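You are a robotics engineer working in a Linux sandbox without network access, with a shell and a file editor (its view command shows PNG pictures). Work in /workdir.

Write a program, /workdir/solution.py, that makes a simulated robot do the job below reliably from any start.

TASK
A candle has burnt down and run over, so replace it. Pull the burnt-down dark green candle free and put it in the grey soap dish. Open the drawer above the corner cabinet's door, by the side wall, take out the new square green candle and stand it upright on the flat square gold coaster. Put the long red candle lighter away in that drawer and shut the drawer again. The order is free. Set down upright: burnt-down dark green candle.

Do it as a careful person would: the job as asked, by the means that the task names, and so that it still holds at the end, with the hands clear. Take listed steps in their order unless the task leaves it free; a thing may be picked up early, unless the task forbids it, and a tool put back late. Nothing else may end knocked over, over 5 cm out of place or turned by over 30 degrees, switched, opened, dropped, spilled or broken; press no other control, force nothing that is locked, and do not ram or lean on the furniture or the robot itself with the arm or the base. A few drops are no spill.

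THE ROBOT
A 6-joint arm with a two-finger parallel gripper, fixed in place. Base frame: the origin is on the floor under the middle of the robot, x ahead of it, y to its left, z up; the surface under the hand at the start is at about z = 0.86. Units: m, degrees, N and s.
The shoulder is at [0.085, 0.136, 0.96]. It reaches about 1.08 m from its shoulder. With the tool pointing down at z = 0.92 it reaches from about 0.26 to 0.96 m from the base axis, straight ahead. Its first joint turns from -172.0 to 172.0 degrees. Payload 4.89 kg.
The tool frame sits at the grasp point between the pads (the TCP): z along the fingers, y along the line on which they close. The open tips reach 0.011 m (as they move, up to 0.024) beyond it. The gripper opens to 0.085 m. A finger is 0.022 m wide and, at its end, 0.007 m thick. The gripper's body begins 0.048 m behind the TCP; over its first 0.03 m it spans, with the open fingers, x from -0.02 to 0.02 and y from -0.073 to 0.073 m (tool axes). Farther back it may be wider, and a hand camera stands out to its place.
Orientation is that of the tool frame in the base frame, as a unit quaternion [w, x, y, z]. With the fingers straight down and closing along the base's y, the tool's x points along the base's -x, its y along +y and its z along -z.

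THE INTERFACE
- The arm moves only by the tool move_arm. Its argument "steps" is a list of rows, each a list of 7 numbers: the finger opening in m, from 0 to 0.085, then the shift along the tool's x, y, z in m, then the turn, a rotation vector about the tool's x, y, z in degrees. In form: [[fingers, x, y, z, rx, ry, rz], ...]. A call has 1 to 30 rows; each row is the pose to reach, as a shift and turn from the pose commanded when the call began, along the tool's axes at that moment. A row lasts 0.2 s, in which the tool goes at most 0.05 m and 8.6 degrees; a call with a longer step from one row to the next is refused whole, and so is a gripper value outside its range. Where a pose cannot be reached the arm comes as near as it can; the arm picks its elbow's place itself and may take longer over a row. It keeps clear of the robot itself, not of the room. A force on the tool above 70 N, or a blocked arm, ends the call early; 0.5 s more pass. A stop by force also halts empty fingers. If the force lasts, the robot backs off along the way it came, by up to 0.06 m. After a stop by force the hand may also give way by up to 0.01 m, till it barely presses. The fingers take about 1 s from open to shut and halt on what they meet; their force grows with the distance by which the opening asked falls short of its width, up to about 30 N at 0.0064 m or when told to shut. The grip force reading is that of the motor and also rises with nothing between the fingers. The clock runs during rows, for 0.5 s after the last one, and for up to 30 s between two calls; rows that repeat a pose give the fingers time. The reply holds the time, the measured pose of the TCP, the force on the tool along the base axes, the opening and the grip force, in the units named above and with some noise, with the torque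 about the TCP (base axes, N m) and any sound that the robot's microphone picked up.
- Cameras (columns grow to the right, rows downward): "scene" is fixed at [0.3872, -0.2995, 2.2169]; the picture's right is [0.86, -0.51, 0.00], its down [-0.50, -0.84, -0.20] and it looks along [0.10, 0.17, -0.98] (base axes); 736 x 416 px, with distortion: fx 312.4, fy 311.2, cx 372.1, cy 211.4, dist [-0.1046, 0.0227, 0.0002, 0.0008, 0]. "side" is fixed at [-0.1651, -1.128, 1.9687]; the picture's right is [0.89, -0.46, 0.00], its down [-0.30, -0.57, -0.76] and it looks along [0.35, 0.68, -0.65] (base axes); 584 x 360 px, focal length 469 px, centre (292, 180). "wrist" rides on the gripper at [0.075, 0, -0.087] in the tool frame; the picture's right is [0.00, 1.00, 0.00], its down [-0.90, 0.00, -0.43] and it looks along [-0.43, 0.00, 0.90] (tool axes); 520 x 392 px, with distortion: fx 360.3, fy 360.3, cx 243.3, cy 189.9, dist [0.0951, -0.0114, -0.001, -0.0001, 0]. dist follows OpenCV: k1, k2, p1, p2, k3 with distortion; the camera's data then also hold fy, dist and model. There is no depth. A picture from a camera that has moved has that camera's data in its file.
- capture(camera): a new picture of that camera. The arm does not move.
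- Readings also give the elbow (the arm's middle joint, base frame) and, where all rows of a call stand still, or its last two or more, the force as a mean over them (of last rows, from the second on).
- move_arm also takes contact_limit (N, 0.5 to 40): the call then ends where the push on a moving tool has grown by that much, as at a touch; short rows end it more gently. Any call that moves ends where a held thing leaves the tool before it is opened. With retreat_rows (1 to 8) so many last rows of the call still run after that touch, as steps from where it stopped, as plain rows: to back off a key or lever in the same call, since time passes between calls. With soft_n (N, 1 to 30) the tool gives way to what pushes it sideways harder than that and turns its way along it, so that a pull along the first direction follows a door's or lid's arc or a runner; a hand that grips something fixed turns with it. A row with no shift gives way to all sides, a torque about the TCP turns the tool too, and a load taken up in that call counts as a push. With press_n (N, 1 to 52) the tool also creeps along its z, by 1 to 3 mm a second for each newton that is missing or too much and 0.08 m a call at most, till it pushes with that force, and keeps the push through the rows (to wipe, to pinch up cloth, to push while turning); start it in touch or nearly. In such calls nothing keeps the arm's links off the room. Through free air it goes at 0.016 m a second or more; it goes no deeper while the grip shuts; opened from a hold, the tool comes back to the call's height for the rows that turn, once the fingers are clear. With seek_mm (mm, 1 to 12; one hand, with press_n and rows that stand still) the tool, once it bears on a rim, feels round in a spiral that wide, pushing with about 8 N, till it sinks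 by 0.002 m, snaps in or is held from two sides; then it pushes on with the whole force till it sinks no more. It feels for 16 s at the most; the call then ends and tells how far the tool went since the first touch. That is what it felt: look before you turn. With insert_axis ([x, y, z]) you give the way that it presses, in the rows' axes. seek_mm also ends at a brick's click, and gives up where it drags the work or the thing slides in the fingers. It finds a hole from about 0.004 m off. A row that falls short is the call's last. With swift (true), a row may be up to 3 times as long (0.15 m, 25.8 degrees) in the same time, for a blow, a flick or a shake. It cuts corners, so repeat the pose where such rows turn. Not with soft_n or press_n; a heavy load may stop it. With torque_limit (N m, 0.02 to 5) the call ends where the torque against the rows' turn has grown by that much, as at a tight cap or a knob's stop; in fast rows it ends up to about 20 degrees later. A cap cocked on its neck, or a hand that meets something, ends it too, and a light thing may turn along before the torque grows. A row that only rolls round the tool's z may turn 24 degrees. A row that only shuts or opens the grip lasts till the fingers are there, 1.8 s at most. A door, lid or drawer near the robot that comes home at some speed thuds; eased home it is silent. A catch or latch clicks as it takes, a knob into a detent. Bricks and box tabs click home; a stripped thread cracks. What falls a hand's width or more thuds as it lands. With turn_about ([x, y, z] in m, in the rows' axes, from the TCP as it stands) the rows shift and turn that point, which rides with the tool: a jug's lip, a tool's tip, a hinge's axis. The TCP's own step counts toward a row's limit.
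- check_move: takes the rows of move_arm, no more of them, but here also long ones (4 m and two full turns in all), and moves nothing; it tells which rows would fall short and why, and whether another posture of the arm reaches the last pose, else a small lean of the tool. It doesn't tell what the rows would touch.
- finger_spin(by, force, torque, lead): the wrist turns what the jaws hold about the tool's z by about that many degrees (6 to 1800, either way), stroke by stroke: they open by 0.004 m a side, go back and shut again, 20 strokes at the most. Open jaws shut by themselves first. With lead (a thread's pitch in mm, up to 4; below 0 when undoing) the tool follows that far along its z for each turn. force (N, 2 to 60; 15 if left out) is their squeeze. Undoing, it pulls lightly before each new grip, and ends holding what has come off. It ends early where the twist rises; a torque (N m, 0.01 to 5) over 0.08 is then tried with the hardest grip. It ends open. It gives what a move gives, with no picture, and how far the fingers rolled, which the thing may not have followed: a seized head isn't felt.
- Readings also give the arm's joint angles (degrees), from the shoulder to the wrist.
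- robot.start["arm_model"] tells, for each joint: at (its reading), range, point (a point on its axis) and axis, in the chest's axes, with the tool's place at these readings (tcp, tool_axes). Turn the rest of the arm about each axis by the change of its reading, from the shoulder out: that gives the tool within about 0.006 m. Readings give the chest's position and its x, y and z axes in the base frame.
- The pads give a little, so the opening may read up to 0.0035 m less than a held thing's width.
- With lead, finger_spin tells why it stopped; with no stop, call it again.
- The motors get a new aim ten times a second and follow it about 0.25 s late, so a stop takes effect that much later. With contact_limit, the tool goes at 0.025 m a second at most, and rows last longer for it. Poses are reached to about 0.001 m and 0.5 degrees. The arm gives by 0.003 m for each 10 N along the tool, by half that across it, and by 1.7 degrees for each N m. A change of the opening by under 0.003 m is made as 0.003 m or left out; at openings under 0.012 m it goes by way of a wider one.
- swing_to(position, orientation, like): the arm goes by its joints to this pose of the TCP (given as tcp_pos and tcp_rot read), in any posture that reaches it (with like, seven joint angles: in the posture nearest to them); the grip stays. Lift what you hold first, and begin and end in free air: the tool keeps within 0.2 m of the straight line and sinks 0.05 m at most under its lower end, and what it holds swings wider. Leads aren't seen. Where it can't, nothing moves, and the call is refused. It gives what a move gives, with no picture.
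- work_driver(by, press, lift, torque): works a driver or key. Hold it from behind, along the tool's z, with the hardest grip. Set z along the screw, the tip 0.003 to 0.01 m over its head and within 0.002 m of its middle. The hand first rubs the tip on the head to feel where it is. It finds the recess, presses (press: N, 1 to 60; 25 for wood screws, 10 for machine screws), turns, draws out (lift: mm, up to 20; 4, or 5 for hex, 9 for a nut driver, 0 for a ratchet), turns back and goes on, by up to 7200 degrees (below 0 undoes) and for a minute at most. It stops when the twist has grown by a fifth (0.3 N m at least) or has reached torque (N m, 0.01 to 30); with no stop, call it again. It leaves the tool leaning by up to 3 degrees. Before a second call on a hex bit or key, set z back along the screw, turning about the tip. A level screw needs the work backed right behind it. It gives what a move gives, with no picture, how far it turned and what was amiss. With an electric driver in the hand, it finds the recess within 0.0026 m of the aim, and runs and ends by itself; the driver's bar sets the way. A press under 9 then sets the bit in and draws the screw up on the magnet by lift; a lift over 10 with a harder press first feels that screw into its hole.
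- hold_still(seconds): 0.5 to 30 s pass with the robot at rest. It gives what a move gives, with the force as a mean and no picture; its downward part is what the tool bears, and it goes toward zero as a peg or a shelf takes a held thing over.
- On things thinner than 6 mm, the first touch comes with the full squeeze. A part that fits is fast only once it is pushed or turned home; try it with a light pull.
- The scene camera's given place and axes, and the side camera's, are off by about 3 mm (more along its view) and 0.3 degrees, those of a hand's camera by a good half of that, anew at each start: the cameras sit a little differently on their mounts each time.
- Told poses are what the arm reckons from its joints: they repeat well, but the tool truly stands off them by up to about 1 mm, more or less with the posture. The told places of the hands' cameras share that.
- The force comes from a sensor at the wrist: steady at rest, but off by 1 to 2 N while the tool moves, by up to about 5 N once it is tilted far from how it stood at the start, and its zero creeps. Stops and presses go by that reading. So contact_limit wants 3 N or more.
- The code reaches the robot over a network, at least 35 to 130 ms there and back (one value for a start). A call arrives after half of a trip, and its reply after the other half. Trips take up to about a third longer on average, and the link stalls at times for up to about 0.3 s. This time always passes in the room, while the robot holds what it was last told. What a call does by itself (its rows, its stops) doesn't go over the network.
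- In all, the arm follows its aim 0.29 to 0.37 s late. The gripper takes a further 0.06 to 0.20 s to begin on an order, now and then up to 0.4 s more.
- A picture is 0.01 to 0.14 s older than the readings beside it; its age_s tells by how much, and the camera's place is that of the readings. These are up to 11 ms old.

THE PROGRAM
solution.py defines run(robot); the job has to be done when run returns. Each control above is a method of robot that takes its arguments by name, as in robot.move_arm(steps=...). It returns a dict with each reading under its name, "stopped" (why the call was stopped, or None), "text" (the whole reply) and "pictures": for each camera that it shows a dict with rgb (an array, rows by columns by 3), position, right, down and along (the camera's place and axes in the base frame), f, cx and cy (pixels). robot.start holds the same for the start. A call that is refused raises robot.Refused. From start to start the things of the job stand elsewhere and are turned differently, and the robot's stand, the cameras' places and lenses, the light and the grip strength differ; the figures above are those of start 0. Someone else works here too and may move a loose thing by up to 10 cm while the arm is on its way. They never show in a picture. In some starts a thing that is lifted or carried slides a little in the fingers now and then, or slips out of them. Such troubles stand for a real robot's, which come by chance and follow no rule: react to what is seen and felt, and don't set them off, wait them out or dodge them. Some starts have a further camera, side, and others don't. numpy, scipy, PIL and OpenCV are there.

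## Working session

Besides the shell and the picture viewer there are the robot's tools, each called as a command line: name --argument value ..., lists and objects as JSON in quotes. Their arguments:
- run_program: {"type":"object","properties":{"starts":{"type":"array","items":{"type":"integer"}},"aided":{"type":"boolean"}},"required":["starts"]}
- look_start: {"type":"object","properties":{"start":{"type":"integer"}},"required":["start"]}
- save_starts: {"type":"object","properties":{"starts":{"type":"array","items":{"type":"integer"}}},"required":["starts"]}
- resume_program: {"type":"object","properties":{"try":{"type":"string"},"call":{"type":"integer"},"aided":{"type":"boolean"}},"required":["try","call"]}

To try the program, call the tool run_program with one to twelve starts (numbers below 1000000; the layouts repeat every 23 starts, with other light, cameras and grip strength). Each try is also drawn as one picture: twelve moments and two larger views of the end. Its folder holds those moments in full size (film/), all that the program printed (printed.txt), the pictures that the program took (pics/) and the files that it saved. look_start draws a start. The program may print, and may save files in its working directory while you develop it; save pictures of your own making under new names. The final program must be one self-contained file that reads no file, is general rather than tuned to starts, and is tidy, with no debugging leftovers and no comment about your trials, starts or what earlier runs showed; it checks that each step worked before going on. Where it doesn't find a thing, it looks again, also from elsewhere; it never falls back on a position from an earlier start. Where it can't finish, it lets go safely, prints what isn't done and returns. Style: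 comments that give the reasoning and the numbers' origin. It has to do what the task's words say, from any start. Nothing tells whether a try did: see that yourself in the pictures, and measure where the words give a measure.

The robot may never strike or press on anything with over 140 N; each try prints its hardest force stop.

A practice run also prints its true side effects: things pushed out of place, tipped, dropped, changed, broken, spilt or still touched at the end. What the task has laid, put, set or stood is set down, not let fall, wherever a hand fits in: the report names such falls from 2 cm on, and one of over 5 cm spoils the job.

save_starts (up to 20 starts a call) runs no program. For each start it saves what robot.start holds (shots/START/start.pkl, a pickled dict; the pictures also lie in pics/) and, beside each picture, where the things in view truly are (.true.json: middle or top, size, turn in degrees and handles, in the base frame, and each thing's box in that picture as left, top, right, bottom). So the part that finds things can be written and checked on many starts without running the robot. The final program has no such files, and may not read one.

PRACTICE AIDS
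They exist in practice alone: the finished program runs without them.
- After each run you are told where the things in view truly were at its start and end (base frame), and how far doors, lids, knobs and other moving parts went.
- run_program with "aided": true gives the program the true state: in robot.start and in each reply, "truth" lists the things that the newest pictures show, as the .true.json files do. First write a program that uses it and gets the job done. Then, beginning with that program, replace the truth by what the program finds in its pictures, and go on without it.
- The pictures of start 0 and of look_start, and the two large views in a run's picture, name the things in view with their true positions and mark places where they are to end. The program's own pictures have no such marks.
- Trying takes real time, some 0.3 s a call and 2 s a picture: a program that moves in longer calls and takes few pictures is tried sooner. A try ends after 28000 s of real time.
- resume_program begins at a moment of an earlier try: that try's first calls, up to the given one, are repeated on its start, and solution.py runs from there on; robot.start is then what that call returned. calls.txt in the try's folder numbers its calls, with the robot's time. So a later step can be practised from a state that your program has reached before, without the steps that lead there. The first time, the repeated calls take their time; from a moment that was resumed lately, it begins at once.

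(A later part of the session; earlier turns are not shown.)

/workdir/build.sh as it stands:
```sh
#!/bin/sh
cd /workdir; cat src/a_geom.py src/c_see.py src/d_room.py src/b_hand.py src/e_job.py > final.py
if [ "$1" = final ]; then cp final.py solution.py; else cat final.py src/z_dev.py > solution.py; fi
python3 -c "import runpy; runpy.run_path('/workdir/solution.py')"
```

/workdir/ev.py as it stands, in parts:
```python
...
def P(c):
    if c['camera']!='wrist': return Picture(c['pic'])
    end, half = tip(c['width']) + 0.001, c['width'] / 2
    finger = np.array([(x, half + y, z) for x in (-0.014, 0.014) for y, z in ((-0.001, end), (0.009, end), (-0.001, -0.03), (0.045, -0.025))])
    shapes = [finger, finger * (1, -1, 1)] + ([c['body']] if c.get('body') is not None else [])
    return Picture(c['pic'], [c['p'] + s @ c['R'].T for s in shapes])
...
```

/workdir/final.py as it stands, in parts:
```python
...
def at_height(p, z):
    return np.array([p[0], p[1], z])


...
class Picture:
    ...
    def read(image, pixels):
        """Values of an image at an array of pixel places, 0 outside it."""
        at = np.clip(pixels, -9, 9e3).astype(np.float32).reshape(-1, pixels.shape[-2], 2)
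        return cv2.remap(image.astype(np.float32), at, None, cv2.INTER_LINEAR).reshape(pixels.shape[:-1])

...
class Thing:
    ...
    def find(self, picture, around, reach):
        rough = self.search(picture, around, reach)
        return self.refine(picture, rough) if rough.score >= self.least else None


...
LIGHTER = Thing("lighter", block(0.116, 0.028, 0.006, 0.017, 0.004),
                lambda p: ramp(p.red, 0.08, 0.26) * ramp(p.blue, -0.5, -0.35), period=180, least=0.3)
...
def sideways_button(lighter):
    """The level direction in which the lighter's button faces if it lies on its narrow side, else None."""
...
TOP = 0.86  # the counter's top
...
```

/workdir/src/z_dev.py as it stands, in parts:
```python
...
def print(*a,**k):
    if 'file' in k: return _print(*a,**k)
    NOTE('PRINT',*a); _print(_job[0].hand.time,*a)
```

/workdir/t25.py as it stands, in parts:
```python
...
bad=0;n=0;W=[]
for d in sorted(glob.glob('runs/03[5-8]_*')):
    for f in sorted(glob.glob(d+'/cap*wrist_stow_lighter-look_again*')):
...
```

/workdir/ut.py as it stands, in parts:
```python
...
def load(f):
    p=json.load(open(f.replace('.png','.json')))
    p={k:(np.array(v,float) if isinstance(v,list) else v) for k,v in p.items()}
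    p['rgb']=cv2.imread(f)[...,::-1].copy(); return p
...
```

resume_program --try "039_start1011" --call 28

```text
start 1011: the program ran to its end; ended at 122 s after 35 calls; force stops 0; side effects: none; picture: runs/044_start1011/film.png
truly, at the start (base frame, m): burnt-down candle middle [0.938, 0.271, 0.894], turned -81.0 degrees; soap dish middle [0.312, 0.311, 0.872], turned 112.0 degrees; corner cabinet drawer middle [0.817, 0.032, 0.737], slid to 0.0 (shut 0.0, open 0.615); candle coaster middle [0.938, 0.273, 0.861], turned -81.0 degrees; candle lighter middle [0.357, 0.179, 0.87], turned -138.0 degrees; small dish middle [0.707, 0.149, 0.875], turned -45.0 degrees; hair dryer middle [0.923, 0.019, 0.883], turned -45.0 degrees; vanity light switch middle [0.661, -0.519, 1.175], turned to 25.0 degrees (shut -25.0, open 25.0)
truly, at the end (base frame, m): burnt-down candle middle [0.938, 0.271, 0.894], turned -81.0 degrees; soap dish middle [0.312, 0.311, 0.872], turned 112.0 degrees; corner cabinet drawer middle [0.535, -0.25, 0.737], slid to 0.3982 (shut 0.0, open 0.615); new square candle middle [0.529, -0.474, 0.754], turned 174.0 degrees; candle lighter middle [0.568, -0.291, 0.729], turned -45.0 degrees; corner cabinet drawer inside top [0.585, -0.199, 0.72], turned -45.0 degrees; lighter safety slide middle [0.518, -0.242, 0.742], slid to 0.0 (shut 0.0, open 0.01); lighter button middle [0.554, -0.277, 0.744], slid to -0.0 (shut 0.0, open 0.005); tealight middle [0.455, -0.274, 0.728], turned -45.0 degrees; tealight middle [0.416, -0.235, 0.728], turned -45.0 degrees; tealight middle [0.416, -0.312, 0.728], turned -45.0 degrees; tealight middle [0.377, -0.274, 0.728], turned -45.0 degrees; tealight middle [0.377, -0.196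, 0.728], turned -45.0 degrees; tealight middle [0.338, -0.235, 0.728], turned -45.0 degrees; vanity light switch middle [0.661, -0.519, 1.175], turned to 25.0 degrees (shut -25.0, open 25.0); hair dryer middle [0.923, 0.019, 0.883], turned -45.0 degrees
truly, parts that move: corner cabinet drawer slides from 0 (shut) to 615 (open) mm: 0 at the start, 0 to 398.2 on the way, 398.2 at the end; vanity light switch turns from -25 (shut) to 25 (open) degrees: 25 at the start, 25 to 25 on the way, 25 at the end; lighter button slides from 0 (shut) to 5 (open) mm: -0 at the start, -0 to -0 on the way, -0 at the end; lighter safety slide slides from 0 (shut) to 10 (open) mm: 0 at the start, 0 to 0 on the way, 0 at the end; top vanity drawer slides from 0 (shut) to 615 (open) mm: 0 at the start, 0 to 0 on the way, 0 at the end; second vanity drawer slides from 0 (shut) to 615 (open) mm: 0 at the start, 0 to 0 on the way, 0 at the end; corner cabinet door turns from 0 (shut) to 108 (open) degrees: 0 at the start, 0 to 0 on the way, 0 at the end
90.5 Setback: the lighter lay on its narrow side.
121.8 None
```

```bash
cd /workdir && grep -E "lay_flat|close_on|lower|refine" runs/044_start1011/log.txt | cut -c1-170 | head -16; python3 - <<'EOF'
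import pickle,glob,numpy as np
from PIL import Image
fs=sorted(glob.glob('/workdir/runs/044_start1011/cap*wrist*')); print(len(fs))
ims=[pickle.load(open(f,'rb'))['pic']['rgb'] for f in fs]
ims=[np.array(Image.fromarray(ims[k]).resize((390,294))) for k in (5,6,7,-1)]
Image.fromarray(np.hstack(ims)).save('/workdir/v/m.png')
EOF
./build.sh final; (python3 mock2.py "range(0,23,2)" 1 90 > v/m90.txt 2>&1 &  python3 mock2.py "range(1,23,2)" 1 -90 > v/m-90.txt 2>&1; wait); cut -c1-210 v/m90.txt v/m-90.txt | sed "s/np.float64//g; s/Setback: the lighter lay on its narrow side./ROLL/"
```

```text
    refine lighter [-0.4217  0.1263  0.86  ] 4.3 0.7
    refine lighter [-0.4269  0.1191  0.86  ] 4.6 0.7
    refine lighter [-0.4268  0.1188  0.86  ] 4.5 0.7
  close_on t 74.7 uvz [-0.4264  0.1184  0.901 ] q [ 11.  -9. 136. 127.  90. 141.] F [0.5, -0.2, 0.7] w 0.02 g 28.2
  lower t 87.2 uvz [0.071  0.0469 0.8912] q [-49.  30. 108. 132.  35.  -8.] F [-0.8, 0.3, 3.9] w 0.02 g 27.7
  lower t 88.2 uvz [0.07   0.0469 0.8913] q [-49.  30. 108. 132.  35.  -7.] F [0.2, -0.8, 1.4] w 0.02 g 28.2 stopped in row 2: the force on the tool changed by as much as
  lay_flat t 89.5 uvz [0.0697 0.0471 0.8914] q [-49.  29. 108. 132.  36.  -7.] F [-0.2, -0.2, 0.8] w 0.03 g 0.1
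  lay_flat t 90.5 uvz [0.0702 0.0228 0.9082] q [-51.  27. 108. 125.  36. -11.] F [-0.5, -0.1, -0.3] w 0.03 g 0.1
    refine lighter [0.0666 0.0607 0.86  ] 91.7 0.84
    refine lighter [0.0664 0.0614 0.86  ] 91.8 0.82
    refine lighter [0.0666 0.0613 0.86  ] 91.8 0.79
  close_on t 107.8 uvz [0.0659 0.0614 0.8872] q [-29.  29.  93. 121.  90.  14.] F [0.3, -0.1, 0.9] w 0.028 g 27.4
  lower t 118.5 uvz [-0.0003 -0.0925  0.7507] q [-43.  30. 119. 149.  90.   2.] F [-0.6, 0.5, 0.4] w 0.028 g 28.1 stopped in row 30: the force on the tool changed by as m
    refine lighter [ 0.0009 -0.0936  0.719 ] 90.0 0.79
12
0 156 0.106 0.182 ['Setback: nothing bore it where it was to stand.', 'burn lean 10', 'new  lean 10'] {('load', 'furn'): ((-0.009), 'stow_lighter', [0.07, 0.046, 0.883])}
2 168 0.085 0.159 ['Setback: nothing bore it where it was to stand.', 'burn lean 14', 'new  lean 16'] {('load', 'furn'): ((-0.009), 'stow_lighter', [0.07, 0.046, 0.883])}
4 180 0.03 0.137 ['Setback: nothing bore it where it was to stand.', 'burn lean 22', 'new  lean 28'] {('hand', 'oil'): ((0.001), 'stand_candle', [-0.089, 0.564, 0.917]), ('load', 'furn'): ((
6 208 0.079 0.182 ['Setback: nothing bore it where it was to stand.', 'burn lean 30', 'new  lean 36'] {('hand', 'oil'): ((-0.013), 'discard_stub', [-0.092, 0.554, 0.892]), ('load', 'furn'): (np.float6
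8 192 0.054 0.202 ['Setback: nothing bore it where it was to stand.', 'burn lean 22', 'new  lean 28'] {('hand', 'oil'): ((0.001), 'stand_candle', [-0.089, 0.564, 0.917]), ('load', 'furn'): (
10 185 0.044 0.176 ['Setback: nothing bore it where it was to stand.', 'burn lean 22', 'new  lean 28'] {('hand', 'oil'): ((0.001), 'stand_candle', [-0.089, 0.564, 0.917]), ('load', 'furn'): (np.float6
12 183 0.074 0.199 ['Setback: nothing bore it where it was to stand.', 'burn lean 22', 'new  lean 28'] {('hand', 'oil'): ((0.001), 'stand_candle', [-0.089, 0.564, 0.917]), ('load', 'furn'): (np.float6
14 163 0.093 0.181 ['Setback: nothing bore it where it was to stand.', 'burn lean 10', 'new  lean 10'] {('load', 'furn'): ((-0.009), 'stow_lighter', [0.07, 0.046, 0.883])}
16 203 0.063 0.167 ['Setback: nothing bore it where it was to stand.', 'burn lean 30', 'new  lean 36'] {('hand', 'oil'): ((-0.013), 'discard_stub', [-0.092, 0.554, 0.892]), ('arm', 'furn'): (np.float6
18 162 0.116 0.168 ['Setback: nothing bore it where it was to stand.', 'burn lean 14', 'new  lean 16'] {('arm', 'furn'): ((0.007), 'stand_candle', [0.122, -0.234, 1.031]), ('load', 'furn'): (np.float6
20 183 0.114 0.152 ['Setback: nothing bore it where it was to stand.', 'burn lean 10', 'new  lean 10'] {('load', 'furn'): ((-0.009), 'stow_lighter', [0.07, 0.046, 0.883])}
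22 176 0.03 0.212 ['Setback: nothing bore it where it was to stand.', 'burn lean 10', 'new  lean 10'] {('load', 'furn'): ((-0.009), 'stow_lighter', [0.07, 0.046, 0.883])}
('hand', 'oil') ((-0.013), 'discard_stub', [-0.092, 0.554, 0.892], 6)
('hand', 'tube') ((0.019), 'stand_candle', [-0.089, 0.564, 0.917], 4)
('load', 'oil') ((0.026), 'stand_candle', [-0.089, 0.44, 1.07], 6)
('load', 'furn') ((-0.014), 'stow_lighter', [0.07, 0.046, 0.883], 6)
('arm', 'soap') ((0.012), 'discard_stub', [-0.092, 0.554, 0.886], 6)
('hand', 'furn') ((0.013), 'stand_candle', [0.068, -0.229, 0.858], 16)
('hand', 'soap') ((0.022), 'discard_stub', [-0.092, 0.554, 0.886], 6)
('arm', 'oil') ((0.036), 'discard_stub', [-0.092, 0.554, 0.886], 6)
('arm', 'furn') ((0.005), 'stand_candle', [0.068, -0.229, 0.978], 16)
1 161 0.119 0.126 ['Setback: nothing bore it where it was to stand.', 'burn lean 18', 'new  lean 20'] {('hand', 'oil'): ((0.007), 'discard_stub', [-0.09, 0.557, 0.886]), ('hand', 'sdish'): (
3 197 0.057 0.149 ['Setback: nothing bore it where it was to stand.', 'burn lean 30', 'new  lean 36'] {('hand', 'oil'): ((-0.013), 'discard_stub', [-0.092, 0.554, 0.892]), ('load', 'furn'): (np.float6
5 157 0.042 0.213 ['Setback: nothing bore it where it was to stand.', 'burn lean 14', 'new  lean 16'] {('load', 'furn'): ((-0.009), 'stow_lighter', [0.07, 0.046, 0.883])}
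7 168 0.04 0.203 ['Setback: nothing bore it where it was to stand.', 'burn lean 10', 'new  lean 10'] {('load', 'furn'): ((-0.009), 'stow_lighter', [0.07, 0.046, 0.883])}
9 202 0.038 0.156 ['Setback: nothing bore it where it was to stand.', 'burn lean 16', 'new  lean 18'] {('load', 'furn'): ((-0.009), 'stow_lighter', [0.07, 0.046, 0.883])}
11 168 0.071 0.179 ['Setback: nothing bore it where it was to stand.', 'burn lean 12', 'new  lean 16'] {('load', 'furn'): ((-0.009), 'stow_lighter', [0.07, 0.046, 0.883])}
13 179 0.145 0.133 ['Setback: nothing bore it where it was to stand.', 'burn lean 22', 'new  lean 28'] {('hand', 'oil'): ((0.002), 'discard_stub', [-0.091, 0.556, 0.892]), ('load', 'furn'): (np.float6
15 197 0.082 0.183 ['Setback: nothing bore it where it was to stand.', 'burn lean 30', 'new  lean 36'] {('hand', 'oil'): ((-0.013), 'discard_stub', [-0.092, 0.554, 0.892]), ('load', 'furn'): (np.float
17 160 0.163 0.203 ['Setback: nothing bore it where it was to stand.', 'burn lean 10', 'new  lean 14'] {('load', 'furn'): ((-0.009), 'stow_lighter', [0.07, 0.046, 0.883])}
19 164 0.061 0.163 ['Setback: nothing bore it where it was to stand.', 'burn lean 20', 'new  lean 24'] {('hand', 'oil'): ((0.003), 'discard_stub', [-0.091, 0.557, 0.886]), ('load', 'furn'): (np.float6
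21 189 0.084 0.133 ['Setback: nothing bore it where it was to stand.', 'burn lean 10', 'new  lean 10'] {('load', 'furn'): ((-0.009), 'stow_lighter', [0.07, 0.046, 0.883])}
('hand', 'oil') ((-0.013), 'discard_stub', [-0.092, 0.554, 0.892], 3)
('hand', 'sdish') ((0.006), 'discard_stub', [-0.154, 0.238, 0.895], 1)
('hand', 'tube') ((0.019), 'stand_candle', [-0.089, 0.564, 0.92], 3)
('arm', 'soap') ((0.012), 'discard_stub', [-0.092, 0.554, 0.886], 3)
('hand', 'furn') ((0.011), 'stand_candle', [0.145, -0.262, 0.783], 13)
('load', 'oil') ((0.022), 'stand_candle', [-0.09, 0.439, 1.07], 13)
('load', 'sdish') ((-0.017), 'discard_stub', [-0.154, 0.238, 0.895], 1)
('load', 'furn') ((-0.009), 'stow_lighter', [0.07, 0.046, 0.883], 1)
('hand', 'soap') ((0.022), 'discard_stub', [-0.092, 0.554, 0.886], 3)
('arm', 'oil') ((0.036), 'discard_stub', [-0.092, 0.554, 0.886], 3)
('arm', 'furn') ((0.03), 'stand_candle', [0.067, -0.235, 0.972], 19)
```

View /workdir/v/m.png

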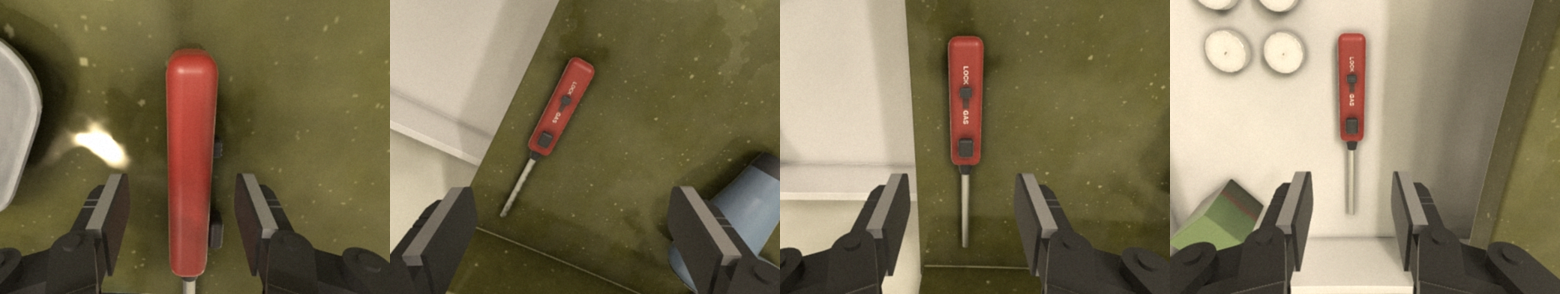

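```bash
cd /workdir && cat > t26.py <<'EOF'
exec(open('ev.py').read())
import glob
bad=0;n=0
for d in sorted(glob.glob('runs/03[5-8]_*')):
    for f in sorted(glob.glob(d+'/cap*wrist_stow_lighter-view*'))[1:]:
        c=pickle.load(open(f,'rb')); pic=P(c); s=LIGHTER.find(pic,at_height(c['p'],TOP),0.25)
        if s: n+=1; b=sideways_button(s); bad+=b is not None; b is None or print(f)
print(n,bad)
EOF
python3 t26.py; ./build.sh final; cmp final.py solution.py; awk 'length>120{print FNR": "length}' solution.py; sed -n '/# The lighter$/,/# The burnt-down candle$/p' solution.py
```

```text
55 0
    # The lighter

    def take_lighter(self):
        hand = self.hand

        def grasps(seen):
            # Across the middle of the body, the fingertips 0.003 m over what it lies on. On its narrow side, by its
            # top third and with the button along the tool's y, which is how `lay_flat` needs it.
            button = sideways_button(seen)
            if button is None:
                ways, gap = [(0, seen.yaw), (0, seen.yaw + 180)], 0.003
            else:
                ways, gap = [(abs(skew), azimuth(button) - 90 + skew) for skew in (0, 7, -7)], 0.017
            for (cost, toward), lean in itertools.product(ways, (0, 10, -10, 20, -20)):
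                p = seen.foot + (gap + tip(0.028) + abs(lean) * 1e-4) * UP
                yield cost + abs(lean), p, tool(toward, lean), lean, button is None

        seen, (lean, flat) = self.reach_for(LIGHTER, grasps, 0.05)
        self.close_on(LIGHTER, 0.028 if flat else 0.02)  # its width or its thickness
        hand.load = Load(hand, seen.foot, LIGHTER.placed(seen.foot, seen.yaw), lean, 0)
        if not flat and self.rolls < 2:  # after that, on its side in the drawer is better than left out
            self.lay_flat()
            raise Trouble("the lighter lay on its narrow side")

    def lay_flat(self):
        """Rolls a fallen lighter onto its back, near the counter's corner, where the hand can lean out over the edge.

        Standing 0.028 m high and 0.02 m wide, it tips over at 36 degrees. At 55 its low edge still touches down
        before the lower fingertip does, with the middle of its narrow side 0.006 m up.
        """
        hand, room = self.hand, self.room
        self.rolls += 1
        place, R = room.at(0.07, 0.08, TOP), turn(room.u, 55) @ tool(room.inward - 90, hand.load.lean)
        self.lower(place + 0.006 * UP - R @ hand.load.offset, R)
        hand.release()
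        self.last[LIGHTER] = place
        hand.line(hand.p - 0.03 * R[:, 2])

    def stow_lighter(self):
        hand, room = self.hand, self.room
        if self.strip is None:
            self.strip = free_strip(self.view(room.at(0, FRONT + 0.16 - room.pulled, FLOOR)), room)
        if not hand.load:
            self.take_lighter()
        # The nozzle ends 0.165 m from the body's middle, so in the drawer's middle it fits either way round.
        goal = room.at(0, self.strip, FLOOR)

        def lies_there(picture):  # 0.04 m off, it still lies flat between the drawer's sides
            now = self.spot(LIGHTER, picture, goal, 0.1)
            return now and np.linalg.norm(now.foot - goal) < 0.04

        self.lower(*self.choose([(0, *hand.load.pose(goal, room.inward + way)) for way in (90, -90)], 0.04))
        self.leave(LIGHTER, goal, lies_there, 0.18)

    # The burnt-down candle
```

run_program --starts '[1012,1013,1014,1015,1016,1017,1018,1019,1020,1021,1022,1031]'

```text
start 1012: the program ran to its end; ended at 229 s after 105 calls; force stops 0; side effects: none; picture: runs/045_start1012/film.png
truly, at the start (base frame, m): burnt-down candle middle [0.938, 0.271, 0.894], turned -81.0 degrees; soap dish middle [0.537, -0.031, 0.872], turned 8.0 degrees; corner cabinet drawer middle [0.817, 0.032, 0.737], slid to 0.0 (shut 0.0, open 0.615); candle coaster middle [0.938, 0.273, 0.861], turned -81.0 degrees; candle lighter middle [0.327, 0.41, 0.87], turned 67.0 degrees; small dish middle [0.707, 0.149, 0.875], turned -45.0 degrees; plastic scraper middle [0.586, 0.254, 0.867], turned -41.0 degrees; soap pump middle [0.755, 0.301, 1.003], slid to -0.0 (shut 0.0, open 0.009); bath oil cap middle [0.799, 0.247, 0.975], turned -80.0 degrees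; mouthwash cap middle [0.732, 0.35, 0.97], turned -85.0 degrees; bath oil bottle middle [0.799, 0.247, 0.919], turned -80.0 degrees; hand soap bottle middle [0.757, 0.301, 0.924], turned -72.0 degrees; mouthwash bottle middle [0.732, 0.35, 0.918], turned -85.0 degrees; hair dryer middle [0.923, 0.019, 0.883], turned -45.0 degrees
truly, at the end (base frame, m): burnt-down candle middle [0.541, -0.029, 0.901], turned 5.0 degrees; soap dish middle [0.537, -0.031, 0.872], turned 8.0 degrees; corner cabinet drawer middle [0.817, 0.032, 0.737], slid to 0.0 (shut 0.0, open 0.615); new square candle middle [0.936, 0.275, 0.897], turned 3.0 degrees; candle coaster middle [0.938, 0.273, 0.861], turned -81.0 degrees; candle lighter middle [0.85, -0.005, 0.729], turned -45.0 degrees; vanity light switch middle [0.661, -0.519, 1.175], turned to 25.0 degrees (shut -25.0, open 25.0)
truly, parts that move: corner cabinet drawer slides from 0 (shut) to 615 (open) mm: 0 at the start, 0 to 397.6 on the way, 0 at the end; soap pump slides from 0 (shut) to 9 (open) mm: -0 at the start, -0 to -0 on the way, -0 at the end; vanity light switch turns from -25 (shut) to 25 (open) degrees: 25 at the start, 25 to 25 on the way, 25 at the end; corner cabinet door turns from 0 (shut) to 108 (open) degrees: 0 at the start, 0 to 0 on the way, 0 at the end; lighter button slides from 0 (shut) to 5 (open) mm: -0 at the start, -0 to -0 on the way, -0 at the end; top vanity drawer slides from 0 (shut) to 615 (open) mm: 0 at the start, 0 to 0 on the way, 0 at the end; lighter safety slide slides from 0 (shut) to 10 (open) mm: 0 at the start, 0 to 0 on the way, 0 at the end; second vanity drawer slides from 0 (shut) to 615 (open) mm: 0 at the start, 0 to 0 on the way, 0 at the end
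Setback: the lighter is not between the fingers.

start 1013: the program ran to its end; ended at 217 s after 98 calls; force stops 0; side effects: none; picture: runs/045_start1013/film.png
truly, at the start (base frame, m): burnt-down candle middle [1.009, 0.271, 0.894], turned -81.0 degrees; soap dish middle [0.696, 0.021, 0.872], turned 178.0 degrees; corner cabinet drawer middle [0.887, 0.032, 0.737], slid to 0.0 (shut 0.0, open 0.615); candle coaster middle [1.008, 0.273, 0.861], turned -81.0 degrees; candle lighter middle [0.455, 0.365, 0.87], turned 161.0 degrees; vanity light switch middle [0.732, -0.519, 1.175], turned to 25.0 degrees (shut -25.0, open 25.0)
truly, at the end (base frame, m): burnt-down candle middle [0.697, 0.019, 0.901], turned -5.0 degrees; soap dish middle [0.696, 0.021, 0.872], turned 178.0 degrees; corner cabinet drawer middle [0.887, 0.032, 0.737], slid to -0.0 (shut 0.0, open 0.615); new square candle middle [1.01, 0.273, 0.897], turned 92.0 degrees; candle coaster middle [1.008, 0.273, 0.861], turned -81.0 degrees; candle lighter middle [0.842, 0.072, 0.729], turned 135.0 degrees; vanity light switch middle [0.732, -0.519, 1.175], turned to 25.0 degrees (shut -25.0, open 25.0)
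truly, parts that move: corner cabinet drawer slides from 0 (shut) to 615 (open) mm: 0 at the start, 0 to 398.4 on the way, -0 at the end; vanity light switch turns from -25 (shut) to 25 (open) degrees: 25 at the start, 25 to 25 on the way, 25 at the end; corner cabinet door turns from 0 (shut) to 108 (open) degrees: 0 at the start, 0 to 0 on the way, 0 at the end; lighter button slides from 0 (shut) to 5 (open) mm: -0 at the start, -0 to -0 on the way, -0 at the end; top vanity drawer slides from 0 (shut) to 615 (open) mm: 0 at the start, 0 to 0 on the way, 0 at the end; soap pump slides from 0 (shut) to 9 (open) mm: -0 at the start, -0 to -0 on the way, -0 at the end; lighter safety slide slides from 0 (shut) to 10 (open) mm: 0 at the start, 0 to 0 on the way, 0 at the end; second vanity drawer slides from 0 (shut) to 615 (open) mm: 0 at the start, 0 to 0 on the way, 0 at the end

start 1014: the program ran to its end; ended at 217 s after 100 calls; force stops 0; side effects: none; picture: runs/045_start1014/film.png
truly, at the start (base frame, m): burnt-down candle middle [1.009, 0.2, 0.894], turned -81.0 degrees; soap dish middle [0.639, -0.116, 0.872], turned 35.0 degrees; corner cabinet drawer middle [0.887, -0.039, 0.737], slid to 0.0 (shut 0.0, open 0.615); candle coaster middle [1.008, 0.202, 0.861], turned -81.0 degrees; candle lighter middle [0.31, 0.266, 0.87], turned -162.0 degrees; lighter safety slide middle [0.376, 0.288, 0.882], slid to 0.0 (shut 0.0, open 0.01); lighter button middle [0.328, 0.272, 0.884], slid to -0.0 (shut 0.0, open 0.005); plastic scraper middle [0.657, 0.183, 0.867], turned -41.0 degrees; candle lid middle [0.651, 0.403, 0.923], turned -45.0 degrees; candle snuffer middle [0.476, 0.462, 0.877], turned 133.0 degrees; jar candle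 middle [0.651, 0.403, 0.893], turned -45.0 degrees; mouthwash cap middle [0.802, 0.279, 0.97], turned -85.0 degrees; soap pump middle [0.826, 0.23, 1.003], slid to -0.0 (shut 0.0, open 0.009); tealight holder middle [0.576, 0.484, 0.873], turned -45.0 degrees; mouthwash bottle middle [0.802, 0.279, 0.918], turned -85.0 degrees; top vanity drawer middle [0.51, 0.34, 0.742], slid to 0.0 (shut 0.0, open 0.615)
truly, at the end (base frame, m): burnt-down candle middle [0.643, -0.115, 0.901], turned 34.0 degrees; soap dish middle [0.639, -0.116, 0.872], turned 35.0 degrees; corner cabinet drawer middle [0.887, -0.039, 0.737], slid to 0.0 (shut 0.0, open 0.615); new square candle middle [1.007, 0.205, 0.897], turned -169.0 degrees; candle coaster middle [1.008, 0.202, 0.861], turned -81.0 degrees; candle lighter middle [0.841, -0.001, 0.729], turned 135.0 degrees; vanity light switch middle [0.732, -0.59, 1.175], turned to 25.0 degrees (shut -25.0, open 25.0)
truly, parts that move: corner cabinet drawer slides from 0 (shut) to 615 (open) mm: 0 at the start, 0 to 398.2 on the way, 0 at the end; lighter safety slide slides from 0 (shut) to 10 (open) mm: 0 at the start, 0 to 0 on the way, 0 at the end; lighter button slides from 0 (shut) to 5 (open) mm: -0 at the start, -0 to -0 on the way, -0 at the end; soap pump slides from 0 (shut) to 9 (open) mm: -0 at the start, -0 to -0 on the way, -0 at the end; top vanity drawer slides from 0 (shut) to 615 (open) mm: 0 at the start, 0 to 0 on the way, 0 at the end; vanity light switch turns from -25 (shut) to 25 (open) degrees: 25 at the start, 25 to 25 on the way, 25 at the end; corner cabinet door turns from 0 (shut) to 108 (open) degrees: 0 at the start, 0 to 0 on the way, 0 at the end; second vanity drawer slides from 0 (shut) to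 615 (open) mm: 0 at the start, 0 to 0 on the way, 0 at the end

start 1015: the program ran to its end; ended at 272 s after 105 calls; force stops 0; side effects: none; picture: runs/045_start1015/film.png
truly, at the start (base frame, m): burnt-down candle middle [1.009, 0.412, 0.894], turned -81.0 degrees; soap dish middle [0.578, 0.303, 0.872], turned -87.0 degrees; corner cabinet drawer middle [0.887, 0.173, 0.737], slid to 0.0 (shut 0.0, open 0.615); candle coaster middle [1.008, 0.414, 0.861], turned -81.0 degrees; candle lighter middle [0.282, 0.52, 0.87], turned -157.0 degrees; lighter button middle [0.3, 0.528, 0.884], slid to -0.0 (shut 0.0, open 0.005); lighter safety slide middle [0.346, 0.547, 0.882], slid to 0.0 (shut 0.0, open 0.01)
truly, at the end (base frame, m): burnt-down candle middle [0.579, 0.302, 0.901], turned -83.0 degrees; soap dish middle [0.578, 0.303, 0.872], turned -87.0 degrees; corner cabinet drawer middle [0.887, 0.173, 0.737], slid to 0.0 (shut 0.0, open 0.615); new square candle middle [1.007, 0.414, 0.897], turned -82.0 degrees; candle coaster middle [1.008, 0.414, 0.861], turned -81.0 degrees; candle lighter middle [0.842, 0.211, 0.729], turned 134.0 degrees; vanity light switch middle [0.732, -0.378, 1.175], turned to 25.0 degrees (shut -25.0, open 25.0)
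truly, parts that move: corner cabinet drawer slides from 0 (shut) to 615 (open) mm: 0 at the start, 0 to 399.8 on the way, 0 at the end; lighter button slides from 0 (shut) to 5 (open) mm: -0 at the start, -0 to -0 on the way, -0 at the end; lighter safety slide slides from 0 (shut) to 10 (open) mm: 0 at the start, 0 to 0 on the way, 0 at the end; vanity light switch turns from -25 (shut) to 25 (open) degrees: 25 at the start, 25 to 25 on the way, 25 at the end; corner cabinet door turns from 0 (shut) to 108 (open) degrees: 0 at the start, 0 to 0 on the way, 0 at the end; top vanity drawer slides from 0 (shut) to 615 (open) mm: 0 at the start, 0 to 0 on the way, 0 at the end; spray bottle trigger turns from 0 (shut) to 20 (open) degrees: -0 at the start, -0 to -0 on the way, -0 at the end; second vanity drawer slides from 0 (shut) to 615 (open) mm: 0 at the start, 0 to 0 on the way, 0 at the end

start 1016: the program ran to its end; ended at 244 s after 101 calls; force stops 0; side effects: none; picture: runs/045_start1016/film.png
truly, at the start (base frame, m): burnt-down candle middle [1.009, 0.341, 0.894], turned -81.0 degrees; soap dish middle [0.482, 0.248, 0.872], turned -108.0 degrees; corner cabinet drawer middle [0.887, 0.102, 0.737], slid to 0.0 (shut 0.0, open 0.615); candle coaster middle [1.008, 0.343, 0.861], turned -81.0 degrees; candle lighter middle [0.46, 0.395, 0.87], turned 34.0 degrees; lighter safety slide middle [0.403, 0.356, 0.882], slid to 0.0 (shut 0.0, open 0.01); lighter button middle [0.444, 0.384, 0.884], slid to -0.0 (shut 0.0, open 0.005); candle snuffer middle [0.476, 0.604, 0.877], turned 133.0 degrees; plastic scraper middle [0.657, 0.325, 0.867], turned -41.0 degrees; candle lid middle [0.651, 0.544, 0.923], turned -45.0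 degrees; top vanity drawer middle [0.51, 0.481, 0.742], slid to 0.0 (shut 0.0, open 0.615); jar candle middle [0.651, 0.544, 0.893], turned -45.0 degrees; tealight holder middle [0.576, 0.626, 0.873], turned -45.0 degrees
truly, at the end (base frame, m): burnt-down candle middle [0.476, 0.247, 0.901], turned 70.0 degrees; soap dish middle [0.482, 0.248, 0.872], turned -108.0 degrees; corner cabinet drawer middle [0.887, 0.102, 0.737], slid to -0.0 (shut 0.0, open 0.615); new square candle middle [1.005, 0.345, 0.897], turned 95.0 degrees; candle coaster middle [1.008, 0.343, 0.861], turned -81.0 degrees; candle lighter middle [0.921, 0.06, 0.729], turned -45.0 degrees; vanity light switch middle [0.732, -0.449, 1.175], turned to 25.0 degrees (shut -25.0, open 25.0)
truly, parts that move: corner cabinet drawer slides from 0 (shut) to 615 (open) mm: 0 at the start, 0 to 397.6 on the way, -0 at the end; lighter safety slide slides from 0 (shut) to 10 (open) mm: 0 at the start, 0 to 0 on the way, 0 at the end; lighter button slides from 0 (shut) to 5 (open) mm: -0 at the start, -0 to -0 on the way, -0 at the end; top vanity drawer slides from 0 (shut) to 615 (open) mm: 0 at the start, 0 to 0 on the way, 0 at the end; vanity light switch turns from -25 (shut) to 25 (open) degrees: 25 at the start, 25 to 25 on the way, 25 at the end; corner cabinet door turns from 0 (shut) to 108 (open) degrees: 0 at the start, 0 to 0 on the way, 0 at the end; soap pump slides from 0 (shut) to 9 (open) mm: -0 at the start, -0 to -0 on the way, -0 at the end; second vanity drawer slides from 0 (shut) to 615 (open) mm: 0 at the start, 0 to 0 on the way, 0 at the end

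start 1017: the program ran to its end; ended at 269 s after 120 calls; force stops 0; side effects: none; picture: runs/045_start1017/film.png
truly, at the start (base frame, m): burnt-down candle middle [1.009, 0.2, 0.894], turned -81.0 degrees; soap dish middle [0.574, -0.011, 0.872], turned -138.0 degrees; corner cabinet drawer middle [0.887, -0.039, 0.737], slid to 0.0 (shut 0.0, open 0.615); candle coaster middle [1.008, 0.202, 0.861], turned -81.0 degrees; candle lighter middle [0.485, 0.243, 0.87], turned -140.0 degrees; vanity light switch middle [0.732, -0.59, 1.175], turned to 25.0 degrees (shut -25.0, open 25.0)
truly, at the end (base frame, m): burnt-down candle middle [0.575, -0.008, 0.901], turned 42.0 degrees; soap dish middle [0.574, -0.011, 0.872], turned -138.0 degrees; corner cabinet drawer middle [0.887, -0.039, 0.737], slid to 0.0 (shut 0.0, open 0.615); new square candle middle [1.011, 0.203, 0.897], turned -79.0 degrees; candle coaster middle [1.008, 0.202, 0.861], turned -81.0 degrees; candle lighter middle [0.843, 0.003, 0.729], turned 135.0 degrees; vanity light switch middle [0.732, -0.59, 1.175], turned to 25.0 degrees (shut -25.0, open 25.0)
truly, parts that move: corner cabinet drawer slides from 0 (shut) to 615 (open) mm: 0 at the start, 0 to 395.2 on the way, 0 at the end; vanity light switch turns from -25 (shut) to 25 (open) degrees: 25 at the start, 25 to 25 on the way, 25 at the end; corner cabinet door turns from 0 (shut) to 108 (open) degrees: 0 at the start, 0 to 0 on the way, 0 at the end; lighter button slides from 0 (shut) to 5 (open) mm: -0 at the start, -0 to -0 on the way, -0 at the end; top vanity drawer slides from 0 (shut) to 615 (open) mm: 0 at the start, 0 to 0 on the way, 0 at the end; soap pump slides from 0 (shut)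 to 9 (open) mm: -0 at the start, -0 to -0 on the way, -0 at the end; lighter safety slide slides from 0 (shut) to 10 (open) mm: 0 at the start, 0 to 0 on the way, 0 at the end
Setback: it slipped out of the fingers.

start 1018: the program ran to its end; ended at 269 s after 110 calls; force stops 0; side effects: none; picture: runs/045_start1018/film.png
truly, at the start (base frame, m): burnt-down candle middle [1.009, 0.412, 0.894], turned -81.0 degrees; soap dish middle [0.421, 0.416, 0.872], turned 18.0 degrees; corner cabinet drawer middle [0.887, 0.173, 0.737], slid to 0.0 (shut 0.0, open 0.615); candle coaster middle [1.008, 0.414, 0.861], turned -81.0 degrees; candle lighter middle [0.37, 0.513, 0.87], turned -139.0 degrees; lighter button middle [0.385, 0.526, 0.884], slid to -0.0 (shut 0.0, open 0.005); plastic scraper middle [0.657, 0.395, 0.867], turned -41.0 degrees; candle snuffer middle [0.476, 0.674, 0.877], turned 133.0 degrees; candle lid middle [0.651, 0.615, 0.923], turned -45.0 degrees
truly, at the end (base frame, m): burnt-down candle middle [0.42, 0.418, 0.901], turned -162.0 degrees; soap dish middle [0.421, 0.416, 0.872], turned 18.0 degrees; corner cabinet drawer middle [0.887, 0.173, 0.737], slid to -0.0 (shut 0.0, open 0.615); new square candle middle [1.009, 0.416, 0.897], turned -81.0 degrees; candle coaster middle [1.008, 0.414, 0.861], turned -81.0 degrees; candle lighter middle [0.846, 0.209, 0.729], turned 135.0 degrees; vanity light switch middle [0.732, -0.378, 1.175], turned to 25.0 degrees (shut -25.0, open 25.0)
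truly, parts that move: corner cabinet drawer slides from 0 (shut) to 615 (open) mm: 0 at the start, 0 to 398.2 on the way, -0 at the end; lighter button slides from 0 (shut) to 5 (open) mm: -0 at the start, -0 to -0 on the way, -0 at the end; vanity light switch turns from -25 (shut) to 25 (open) degrees: 25 at the start, 25 to 25 on the way, 25 at the end; corner cabinet door turns from 0 (shut) to 108 (open) degrees: 0 at the start, 0 to 0 on the way, 0 at the end; top vanity drawer slides from 0 (shut) to 615 (open) mm: 0 at the start, 0 to 0 on the way, 0 at the end; lighter safety slide slides from 0 (shut) to 10 (open) mm: 0 at the start, 0 to 0 on the way, 0 at the end; soap pump slides from 0 (shut) to 9 (open) mm: -0 at the start, -0 to -0 on the way, -0 at the end; second vanity drawer slides from 0 (shut) to 615 (open) mm: 0 at the start, 0 to 0 on the way, 0 at the end

start 1019: the program ran to its end; ended at 222 s after 97 calls; force stops 0; side effects: none; picture: runs/045_start1019/film.png
truly, at the start (base frame, m): burnt-down candle middle [0.938, 0.271, 0.894], turned -81.0 degrees; soap dish middle [0.587, 0.026, 0.872], turned 44.0 degrees; corner cabinet drawer middle [0.817, 0.032, 0.737], slid to 0.0 (shut 0.0, open 0.615); candle coaster middle [0.938, 0.273, 0.861], turned -81.0 degrees; candle lighter middle [0.338, 0.256, 0.87], turned 37.0 degrees; lighter button middle [0.323, 0.244, 0.884], slid to -0.0 (shut 0.0, open 0.005); plastic scraper middle [0.586, 0.254, 0.867], turned -41.0 degrees; candle lid middle [0.58, 0.474, 0.923], turned -45.0 degrees; soap pump middle [0.755, 0.301, 1.003], slid to -0.0 (shut 0.0, open 0.009); mouthwash cap middle [0.732, 0.35, 0.97], turned -85.0 degrees; jar candle middle [0.58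, 0.474, 0.893], turned -45.0 degrees; candle snuffer middle [0.405, 0.533, 0.877], turned 133.0 degrees; mouthwash bottle middle [0.732, 0.35, 0.918], turned -85.0 degrees; bath oil cap middle [0.799, 0.247, 0.975], turned -80.0 degrees; hand soap bottle middle [0.757, 0.301, 0.924], turned -72.0 degrees; small dish middle [0.707, 0.149, 0.875], turned -45.0 degrees
truly, at the end (base frame, m): burnt-down candle middle [0.585, 0.032, 0.901], turned 42.0 degrees; soap dish middle [0.587, 0.026, 0.872], turned 44.0 degrees; corner cabinet drawer middle [0.817, 0.032, 0.737], slid to 0.0 (shut 0.0, open 0.615); new square candle middle [0.937, 0.276, 0.897], turned 1.0 degrees; candle coaster middle [0.938, 0.273, 0.861], turned -81.0 degrees; candle lighter middle [0.848, -0.009, 0.729], turned -45.0 degrees; vanity light switch middle [0.661, -0.519, 1.175], turned to 25.0 degrees (shut -25.0, open 25.0)
truly, parts that move: corner cabinet drawer slides from 0 (shut) to 615 (open) mm: 0 at the start, 0 to 397.4 on the way, 0 at the end; lighter button slides from 0 (shut) to 5 (open) mm: -0 at the start, -0 to -0 on the way, -0 at the end; soap pump slides from 0 (shut) to 9 (open) mm: -0 at the start, -0 to -0 on the way, -0 at the end; vanity light switch turns from -25 (shut) to 25 (open) degrees: 25 at the start, 25 to 25 on the way, 25 at the end; corner cabinet door turns from 0 (shut) to 108 (open) degrees: 0 at the start, 0 to 0 on the way, 0 at the end; top vanity drawer slides from 0 (shut) to 615 (open) mm: 0 at the start, 0 to 0 on the way, 0 at the end; lighter safety slide slides from 0 (shut) to 10 (open) mm: 0 at the start, 0 to 0 on the way, 0 at the end; second vanity drawer slides from 0 (shut) to 615 (open) mm: 0 at the start, 0 to 0 on the way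, 0 at the end

start 1020: the program ran to its end; ended at 272 s after 127 calls; force stops 0; side effects: none; picture: runs/045_start1020/film.png
truly, at the start (base frame, m): burnt-down candle middle [1.009, 0.341, 0.894], turned -81.0 degrees; soap dish middle [0.331, 0.324, 0.872], turned -81.0 degrees; corner cabinet drawer middle [0.887, 0.102, 0.737], slid to 0.0 (shut 0.0, open 0.615); candle coaster middle [1.008, 0.343, 0.861], turned -81.0 degrees; candle lighter middle [0.469, 0.432, 0.87], turned 145.0 degrees; small dish middle [0.778, 0.219, 0.875], turned -45.0 degrees; plastic scraper middle [0.657, 0.325, 0.867], turned -41.0 degrees; bath oil cap middle [0.869, 0.317, 0.975], turned -80.0 degrees; soap pump middle [0.826, 0.371, 1.003], slid to -0.0 (shut 0.0, open 0.009); hair dryer middle [0.994, 0.089, 0.883], turned -45.0 degrees
truly, at the end (base frame, m): burnt-down candle middle [0.333, 0.324, 0.901], turned 95.0 degrees; soap dish middle [0.331, 0.324, 0.872], turned -81.0 degrees; corner cabinet drawer middle [0.887, 0.102, 0.737], slid to -0.0 (shut 0.0, open 0.615); new square candle middle [1.011, 0.346, 0.897], turned 95.0 degrees; candle coaster middle [1.008, 0.343, 0.861], turned -81.0 degrees; candle lighter middle [0.845, 0.138, 0.729], turned 135.0 degrees; vanity light switch middle [0.732, -0.449, 1.175], turned to 25.0 degrees (shut -25.0, open 25.0)
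truly, parts that move: corner cabinet drawer slides from 0 (shut) to 615 (open) mm: 0 at the start, 0 to 398.5 on the way, -0 at the end; soap pump slides from 0 (shut) to 9 (open) mm: -0 at the start, -0 to -0 on the way, -0 at the end; vanity light switch turns from -25 (shut) to 25 (open) degrees: 25 at the start, 25 to 25 on the way, 25 at the end; corner cabinet door turns from 0 (shut) to 108 (open) degrees: 0 at the start, 0 to 0 on the way, 0 at the end; top vanity drawer slides from 0 (shut) to 615 (open) mm: 0 at the start, 0 to 0 on the way, 0 at the end; lighter button slides from 0 (shut) to 5 (open) mm: -0 at the start, -0 to -0 on the way, -0 at the end; lighter safety slide slides from 0 (shut) to 10 (open) mm: 0 at the start, 0 to 0 on the way, 0 at the end; second vanity drawer slides from 0 (shut) to 615 (open) mm: 0 at the start, 0 to 0 on the way, 0 at the end

start 1021: the program ran to its end; ended at 263 s after 106 calls; force stops 0; side effects: none; picture: runs/045_start1021/film.png
truly, at the start (base frame, m): burnt-down candle middle [0.422, 0.905, 0.894], turned -36.0 degrees; soap dish middle [-0.009, 0.494, 0.872], turned -149.0 degrees; corner cabinet drawer middle [0.505, 0.65, 0.737], slid to 0.0 (shut 0.0, open 0.615); candle lighter middle [0.22, 0.538, 0.87], turned 7.0 degrees; small dish middle [0.345, 0.655, 0.875], turned 0.0 degrees; plastic scraper middle [0.185, 0.644, 0.867], turned 4.0 degrees; bath oil bottle middle [0.341, 0.789, 0.919], turned -35.0 degrees; mouthwash cap middle [0.22, 0.815, 0.97], turned -40.0 degrees; hand soap bottle middle [0.272, 0.798, 0.924], turned -27.0 degrees; hair dryer middle [0.589, 0.716, 0.883], turned 0.0 degrees
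truly, at the end (base frame, m): burnt-down candle middle [-0.009, 0.491, 0.901], turned -147.0 degrees; soap dish middle [-0.009, 0.494, 0.872], turned -149.0 degrees; corner cabinet drawer middle [0.505, 0.65, 0.737], slid to 0.0 (shut 0.0, open 0.615); new square candle middle [0.417, 0.908, 0.897], turned 53.0 degrees; candle lighter middle [0.56, 0.641, 0.729], turned 0.0 degrees; vanity light switch middle [0.785, 0.15, 1.175], turned to 25.0 degrees (shut -25.0, open 25.0)
truly, parts that move: corner cabinet drawer slides from 0 (shut) to 615 (open) mm: 0 at the start, 0 to 398.3 on the way, 0 at the end; vanity light switch turns from -25 (shut) to 25 (open) degrees: 25 at the start, 25 to 25 on the way, 25 at the end; corner cabinet door turns from 0 (shut) to 108 (open) degrees: 0 at the start, 0 to 0 on the way, 0 at the end; top vanity drawer slides from 0 (shut) to 615 (open) mm: 0 at the start, 0 to 0 on the way, 0 at the end; lighter safety slide slides from 0 (shut) to 10 (open) mm: 0 at the start, 0 to 0 on the way, 0 at the end; lighter button slides from 0 (shut) to 5 (open) mm: -0 at the start, -0 to -0 on the way, -0 at the end; floss lid turns from 0 (shut) to 120 (open) degrees: -0 at the start, -0 to -0 on the way, -0 at the end; second vanity drawer slides from 0 (shut) to 615 (open) mm: 0 at the start, 0 to 0 on the way, 0 at the end

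start 1022: the program ran to its end; ended at 253 s after 103 calls; force stops 0; side effects: none; picture: runs/045_start1022/film.png
truly, at the start (base frame, m): burnt-down candle middle [1.009, 0.342, 0.894], turned -81.0 degrees; soap dish middle [0.508, 0.144, 0.872], turned 166.0 degrees; corner cabinet drawer middle [0.887, 0.103, 0.737], slid to 0.0 (shut 0.0, open 0.615); candle coaster middle [1.008, 0.343, 0.861], turned -81.0 degrees; candle lighter middle [0.446, 0.428, 0.87], turned -160.0 degrees; vanity light switch middle [0.732, -0.449, 1.175], turned to 25.0 degrees (shut -25.0, open 25.0)
truly, at the end (base frame, m): burnt-down candle middle [0.51, 0.143, 0.901], turned -15.0 degrees; soap dish middle [0.508, 0.144, 0.872], turned 166.0 degrees; corner cabinet drawer middle [0.887, 0.103, 0.737], slid to 0.0 (shut 0.0, open 0.615); new square candle middle [1.007, 0.347, 0.897], turned -175.0 degrees; candle coaster middle [1.008, 0.343, 0.861], turned -81.0 degrees; candle lighter middle [0.85, 0.132, 0.729], turned 135.0 degrees; vanity light switch middle [0.732, -0.449, 1.175], turned to 25.0 degrees (shut -25.0, open 25.0)
truly, parts that move: corner cabinet drawer slides from 0 (shut) to 615 (open) mm: 0 at the start, 0 to 399.1 on the way, 0 at the end; vanity light switch turns from -25 (shut) to 25 (open) degrees: 25 at the start, 25 to 25 on the way, 25 at the end; corner cabinet door turns from 0 (shut) to 108 (open) degrees: 0 at the start, 0 to 0 on the way, 0 at the end; lighter button slides from 0 (shut) to 5 (open) mm: -0 at the start, -0 to -0 on the way, -0 at the end; top vanity drawer slides from 0 (shut) to 615 (open) mm: 0 at the start, 0 to 0 on the way, 0 at the end; lighter safety slide slides from 0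 (shut) to 10 (open) mm: 0 at the start, 0 to 0 on the way, 0 at the end; second vanity drawer slides from 0 (shut) to 615 (open) mm: 0 at the start, 0 to 0 on the way, 0 at the end; soap pump slides from 0 (shut) to 9 (open) mm: -0 at the start, -0 to -0 on the way, -0 at the end

start 1031: the program ran to its end; ended at 228 s after 100 calls; force stops 0; side effects: none; picture: runs/045_start1031/film.png
truly, at the start (base frame, m): burnt-down candle middle [0.572, 0.855, 0.894], turned -36.0 degrees; soap dish middle [0.234, 0.388, 0.872], turned 71.0 degrees; corner cabinet drawer middle [0.655, 0.6, 0.737], slid to 0.0 (shut 0.0, open 0.615); candle lighter middle [-0.024, 0.451, 0.87], turned 165.0 degrees
truly, at the end (base frame, m): burnt-down candle middle [0.228, 0.39, 0.901], turned 75.0 degrees; soap dish middle [0.234, 0.388, 0.872], turned 71.0 degrees; corner cabinet drawer middle [0.655, 0.6, 0.737], slid to 0.0 (shut 0.0, open 0.615); new square candle middle [0.566, 0.856, 0.897], turned -32.0 degrees; candle coaster middle [0.571, 0.856, 0.861], turned -36.0 degrees; candle lighter middle [0.704, 0.592, 0.729], turned 0.0 degrees; vanity light switch middle [0.935, 0.1, 1.175], turned to 25.0 degrees (shut -25.0, open 25.0)
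truly, parts that move: corner cabinet drawer slides from 0 (shut) to 615 (open) mm: 0 at the start, 0 to 398.6 on the way, 0 at the end; vanity light switch turns from -25 (shut) to 25 (open) degrees: 25 at the start, 25 to 25 on the way, 25 at the end; corner cabinet door turns from 0 (shut) to 108 (open) degrees: 0 at the start, 0 to 0 on the way, 0 at the end; top vanity drawer slides from 0 (shut) to 615 (open) mm: 0 at the start, 0 to 0 on the way, 0 at the end; lighter button slides from 0 (shut) to 5 (open) mm: -0 at the start, -0 to -0 on the way, -0 at the end; lighter safety slide slides from 0 (shut) to 10 (open) mm: 0 at the start, 0 to 0 on the way, 0 at the end; second vanity drawer slides from 0 (shut) to 615 (open) mm: 0 at the start, 0 to 0 on the way, 0 at the end; soap pump slides from 0 (shut) to 9 (open) mm: -0 at the start, -0 to -0 on the way, -0 at the end
```

```bash
cd /workdir && cmp solution.py runs/045_start1031/solution.py && cmp solution.py final.py && echo same_as_tried; grep -nE "open\(|pickle|truth|imwrite|\.save\(" solution.py; for d in runs/045_*; do echo "$d: $(cat $d/printed.txt | tr '\n' ' ')"; done; python3 - <<'EOF'
from PIL import Image, ImageDraw
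import numpy as np, glob
def tile(f,label,size=(260,196)):
    im=Image.open(f).convert('RGB').resize(size); ImageDraw.Draw(im).text((4,4),label,fill=(255,255,0)); return np.array(im)
def sheet(ims,n,path):
    ims=ims+[np.zeros_like(ims[0])]*(-len(ims)%n)
    Image.fromarray(np.vstack([np.hstack(ims[i:i+n]) for i in range(0,len(ims),n)])).save(path)
sheet([tile(sorted(glob.glob(d+'/pics/*_wrist.png'))[-1],d[-4:]) for d in sorted(glob.glob('runs/045_*'))],6,'v/end.png')
for s in ('1012','1017'):
    fs=sorted(glob.glob(f'runs/045_start{s}/pics/*_wrist.png'))[2:]
    sheet([tile(f,f.split('/')[-1][:3],(195,147)) for f in (fs[:16] if s=='1012' else fs)],8,f'v/s{s}.png')
EOF
```

```text
same_as_tried
runs/045_start1012: Setback: the lighter is not between the fingers. 
runs/045_start1013: 
runs/045_start1014: 
runs/045_start1015: 
runs/045_start1016: 
runs/045_start1017: Setback: it slipped out of the fingers. 
runs/045_start1018: 
runs/045_start1019: 
runs/045_start1020: 
runs/045_start1021: 
runs/045_start1022: 
runs/045_start1031: 
```

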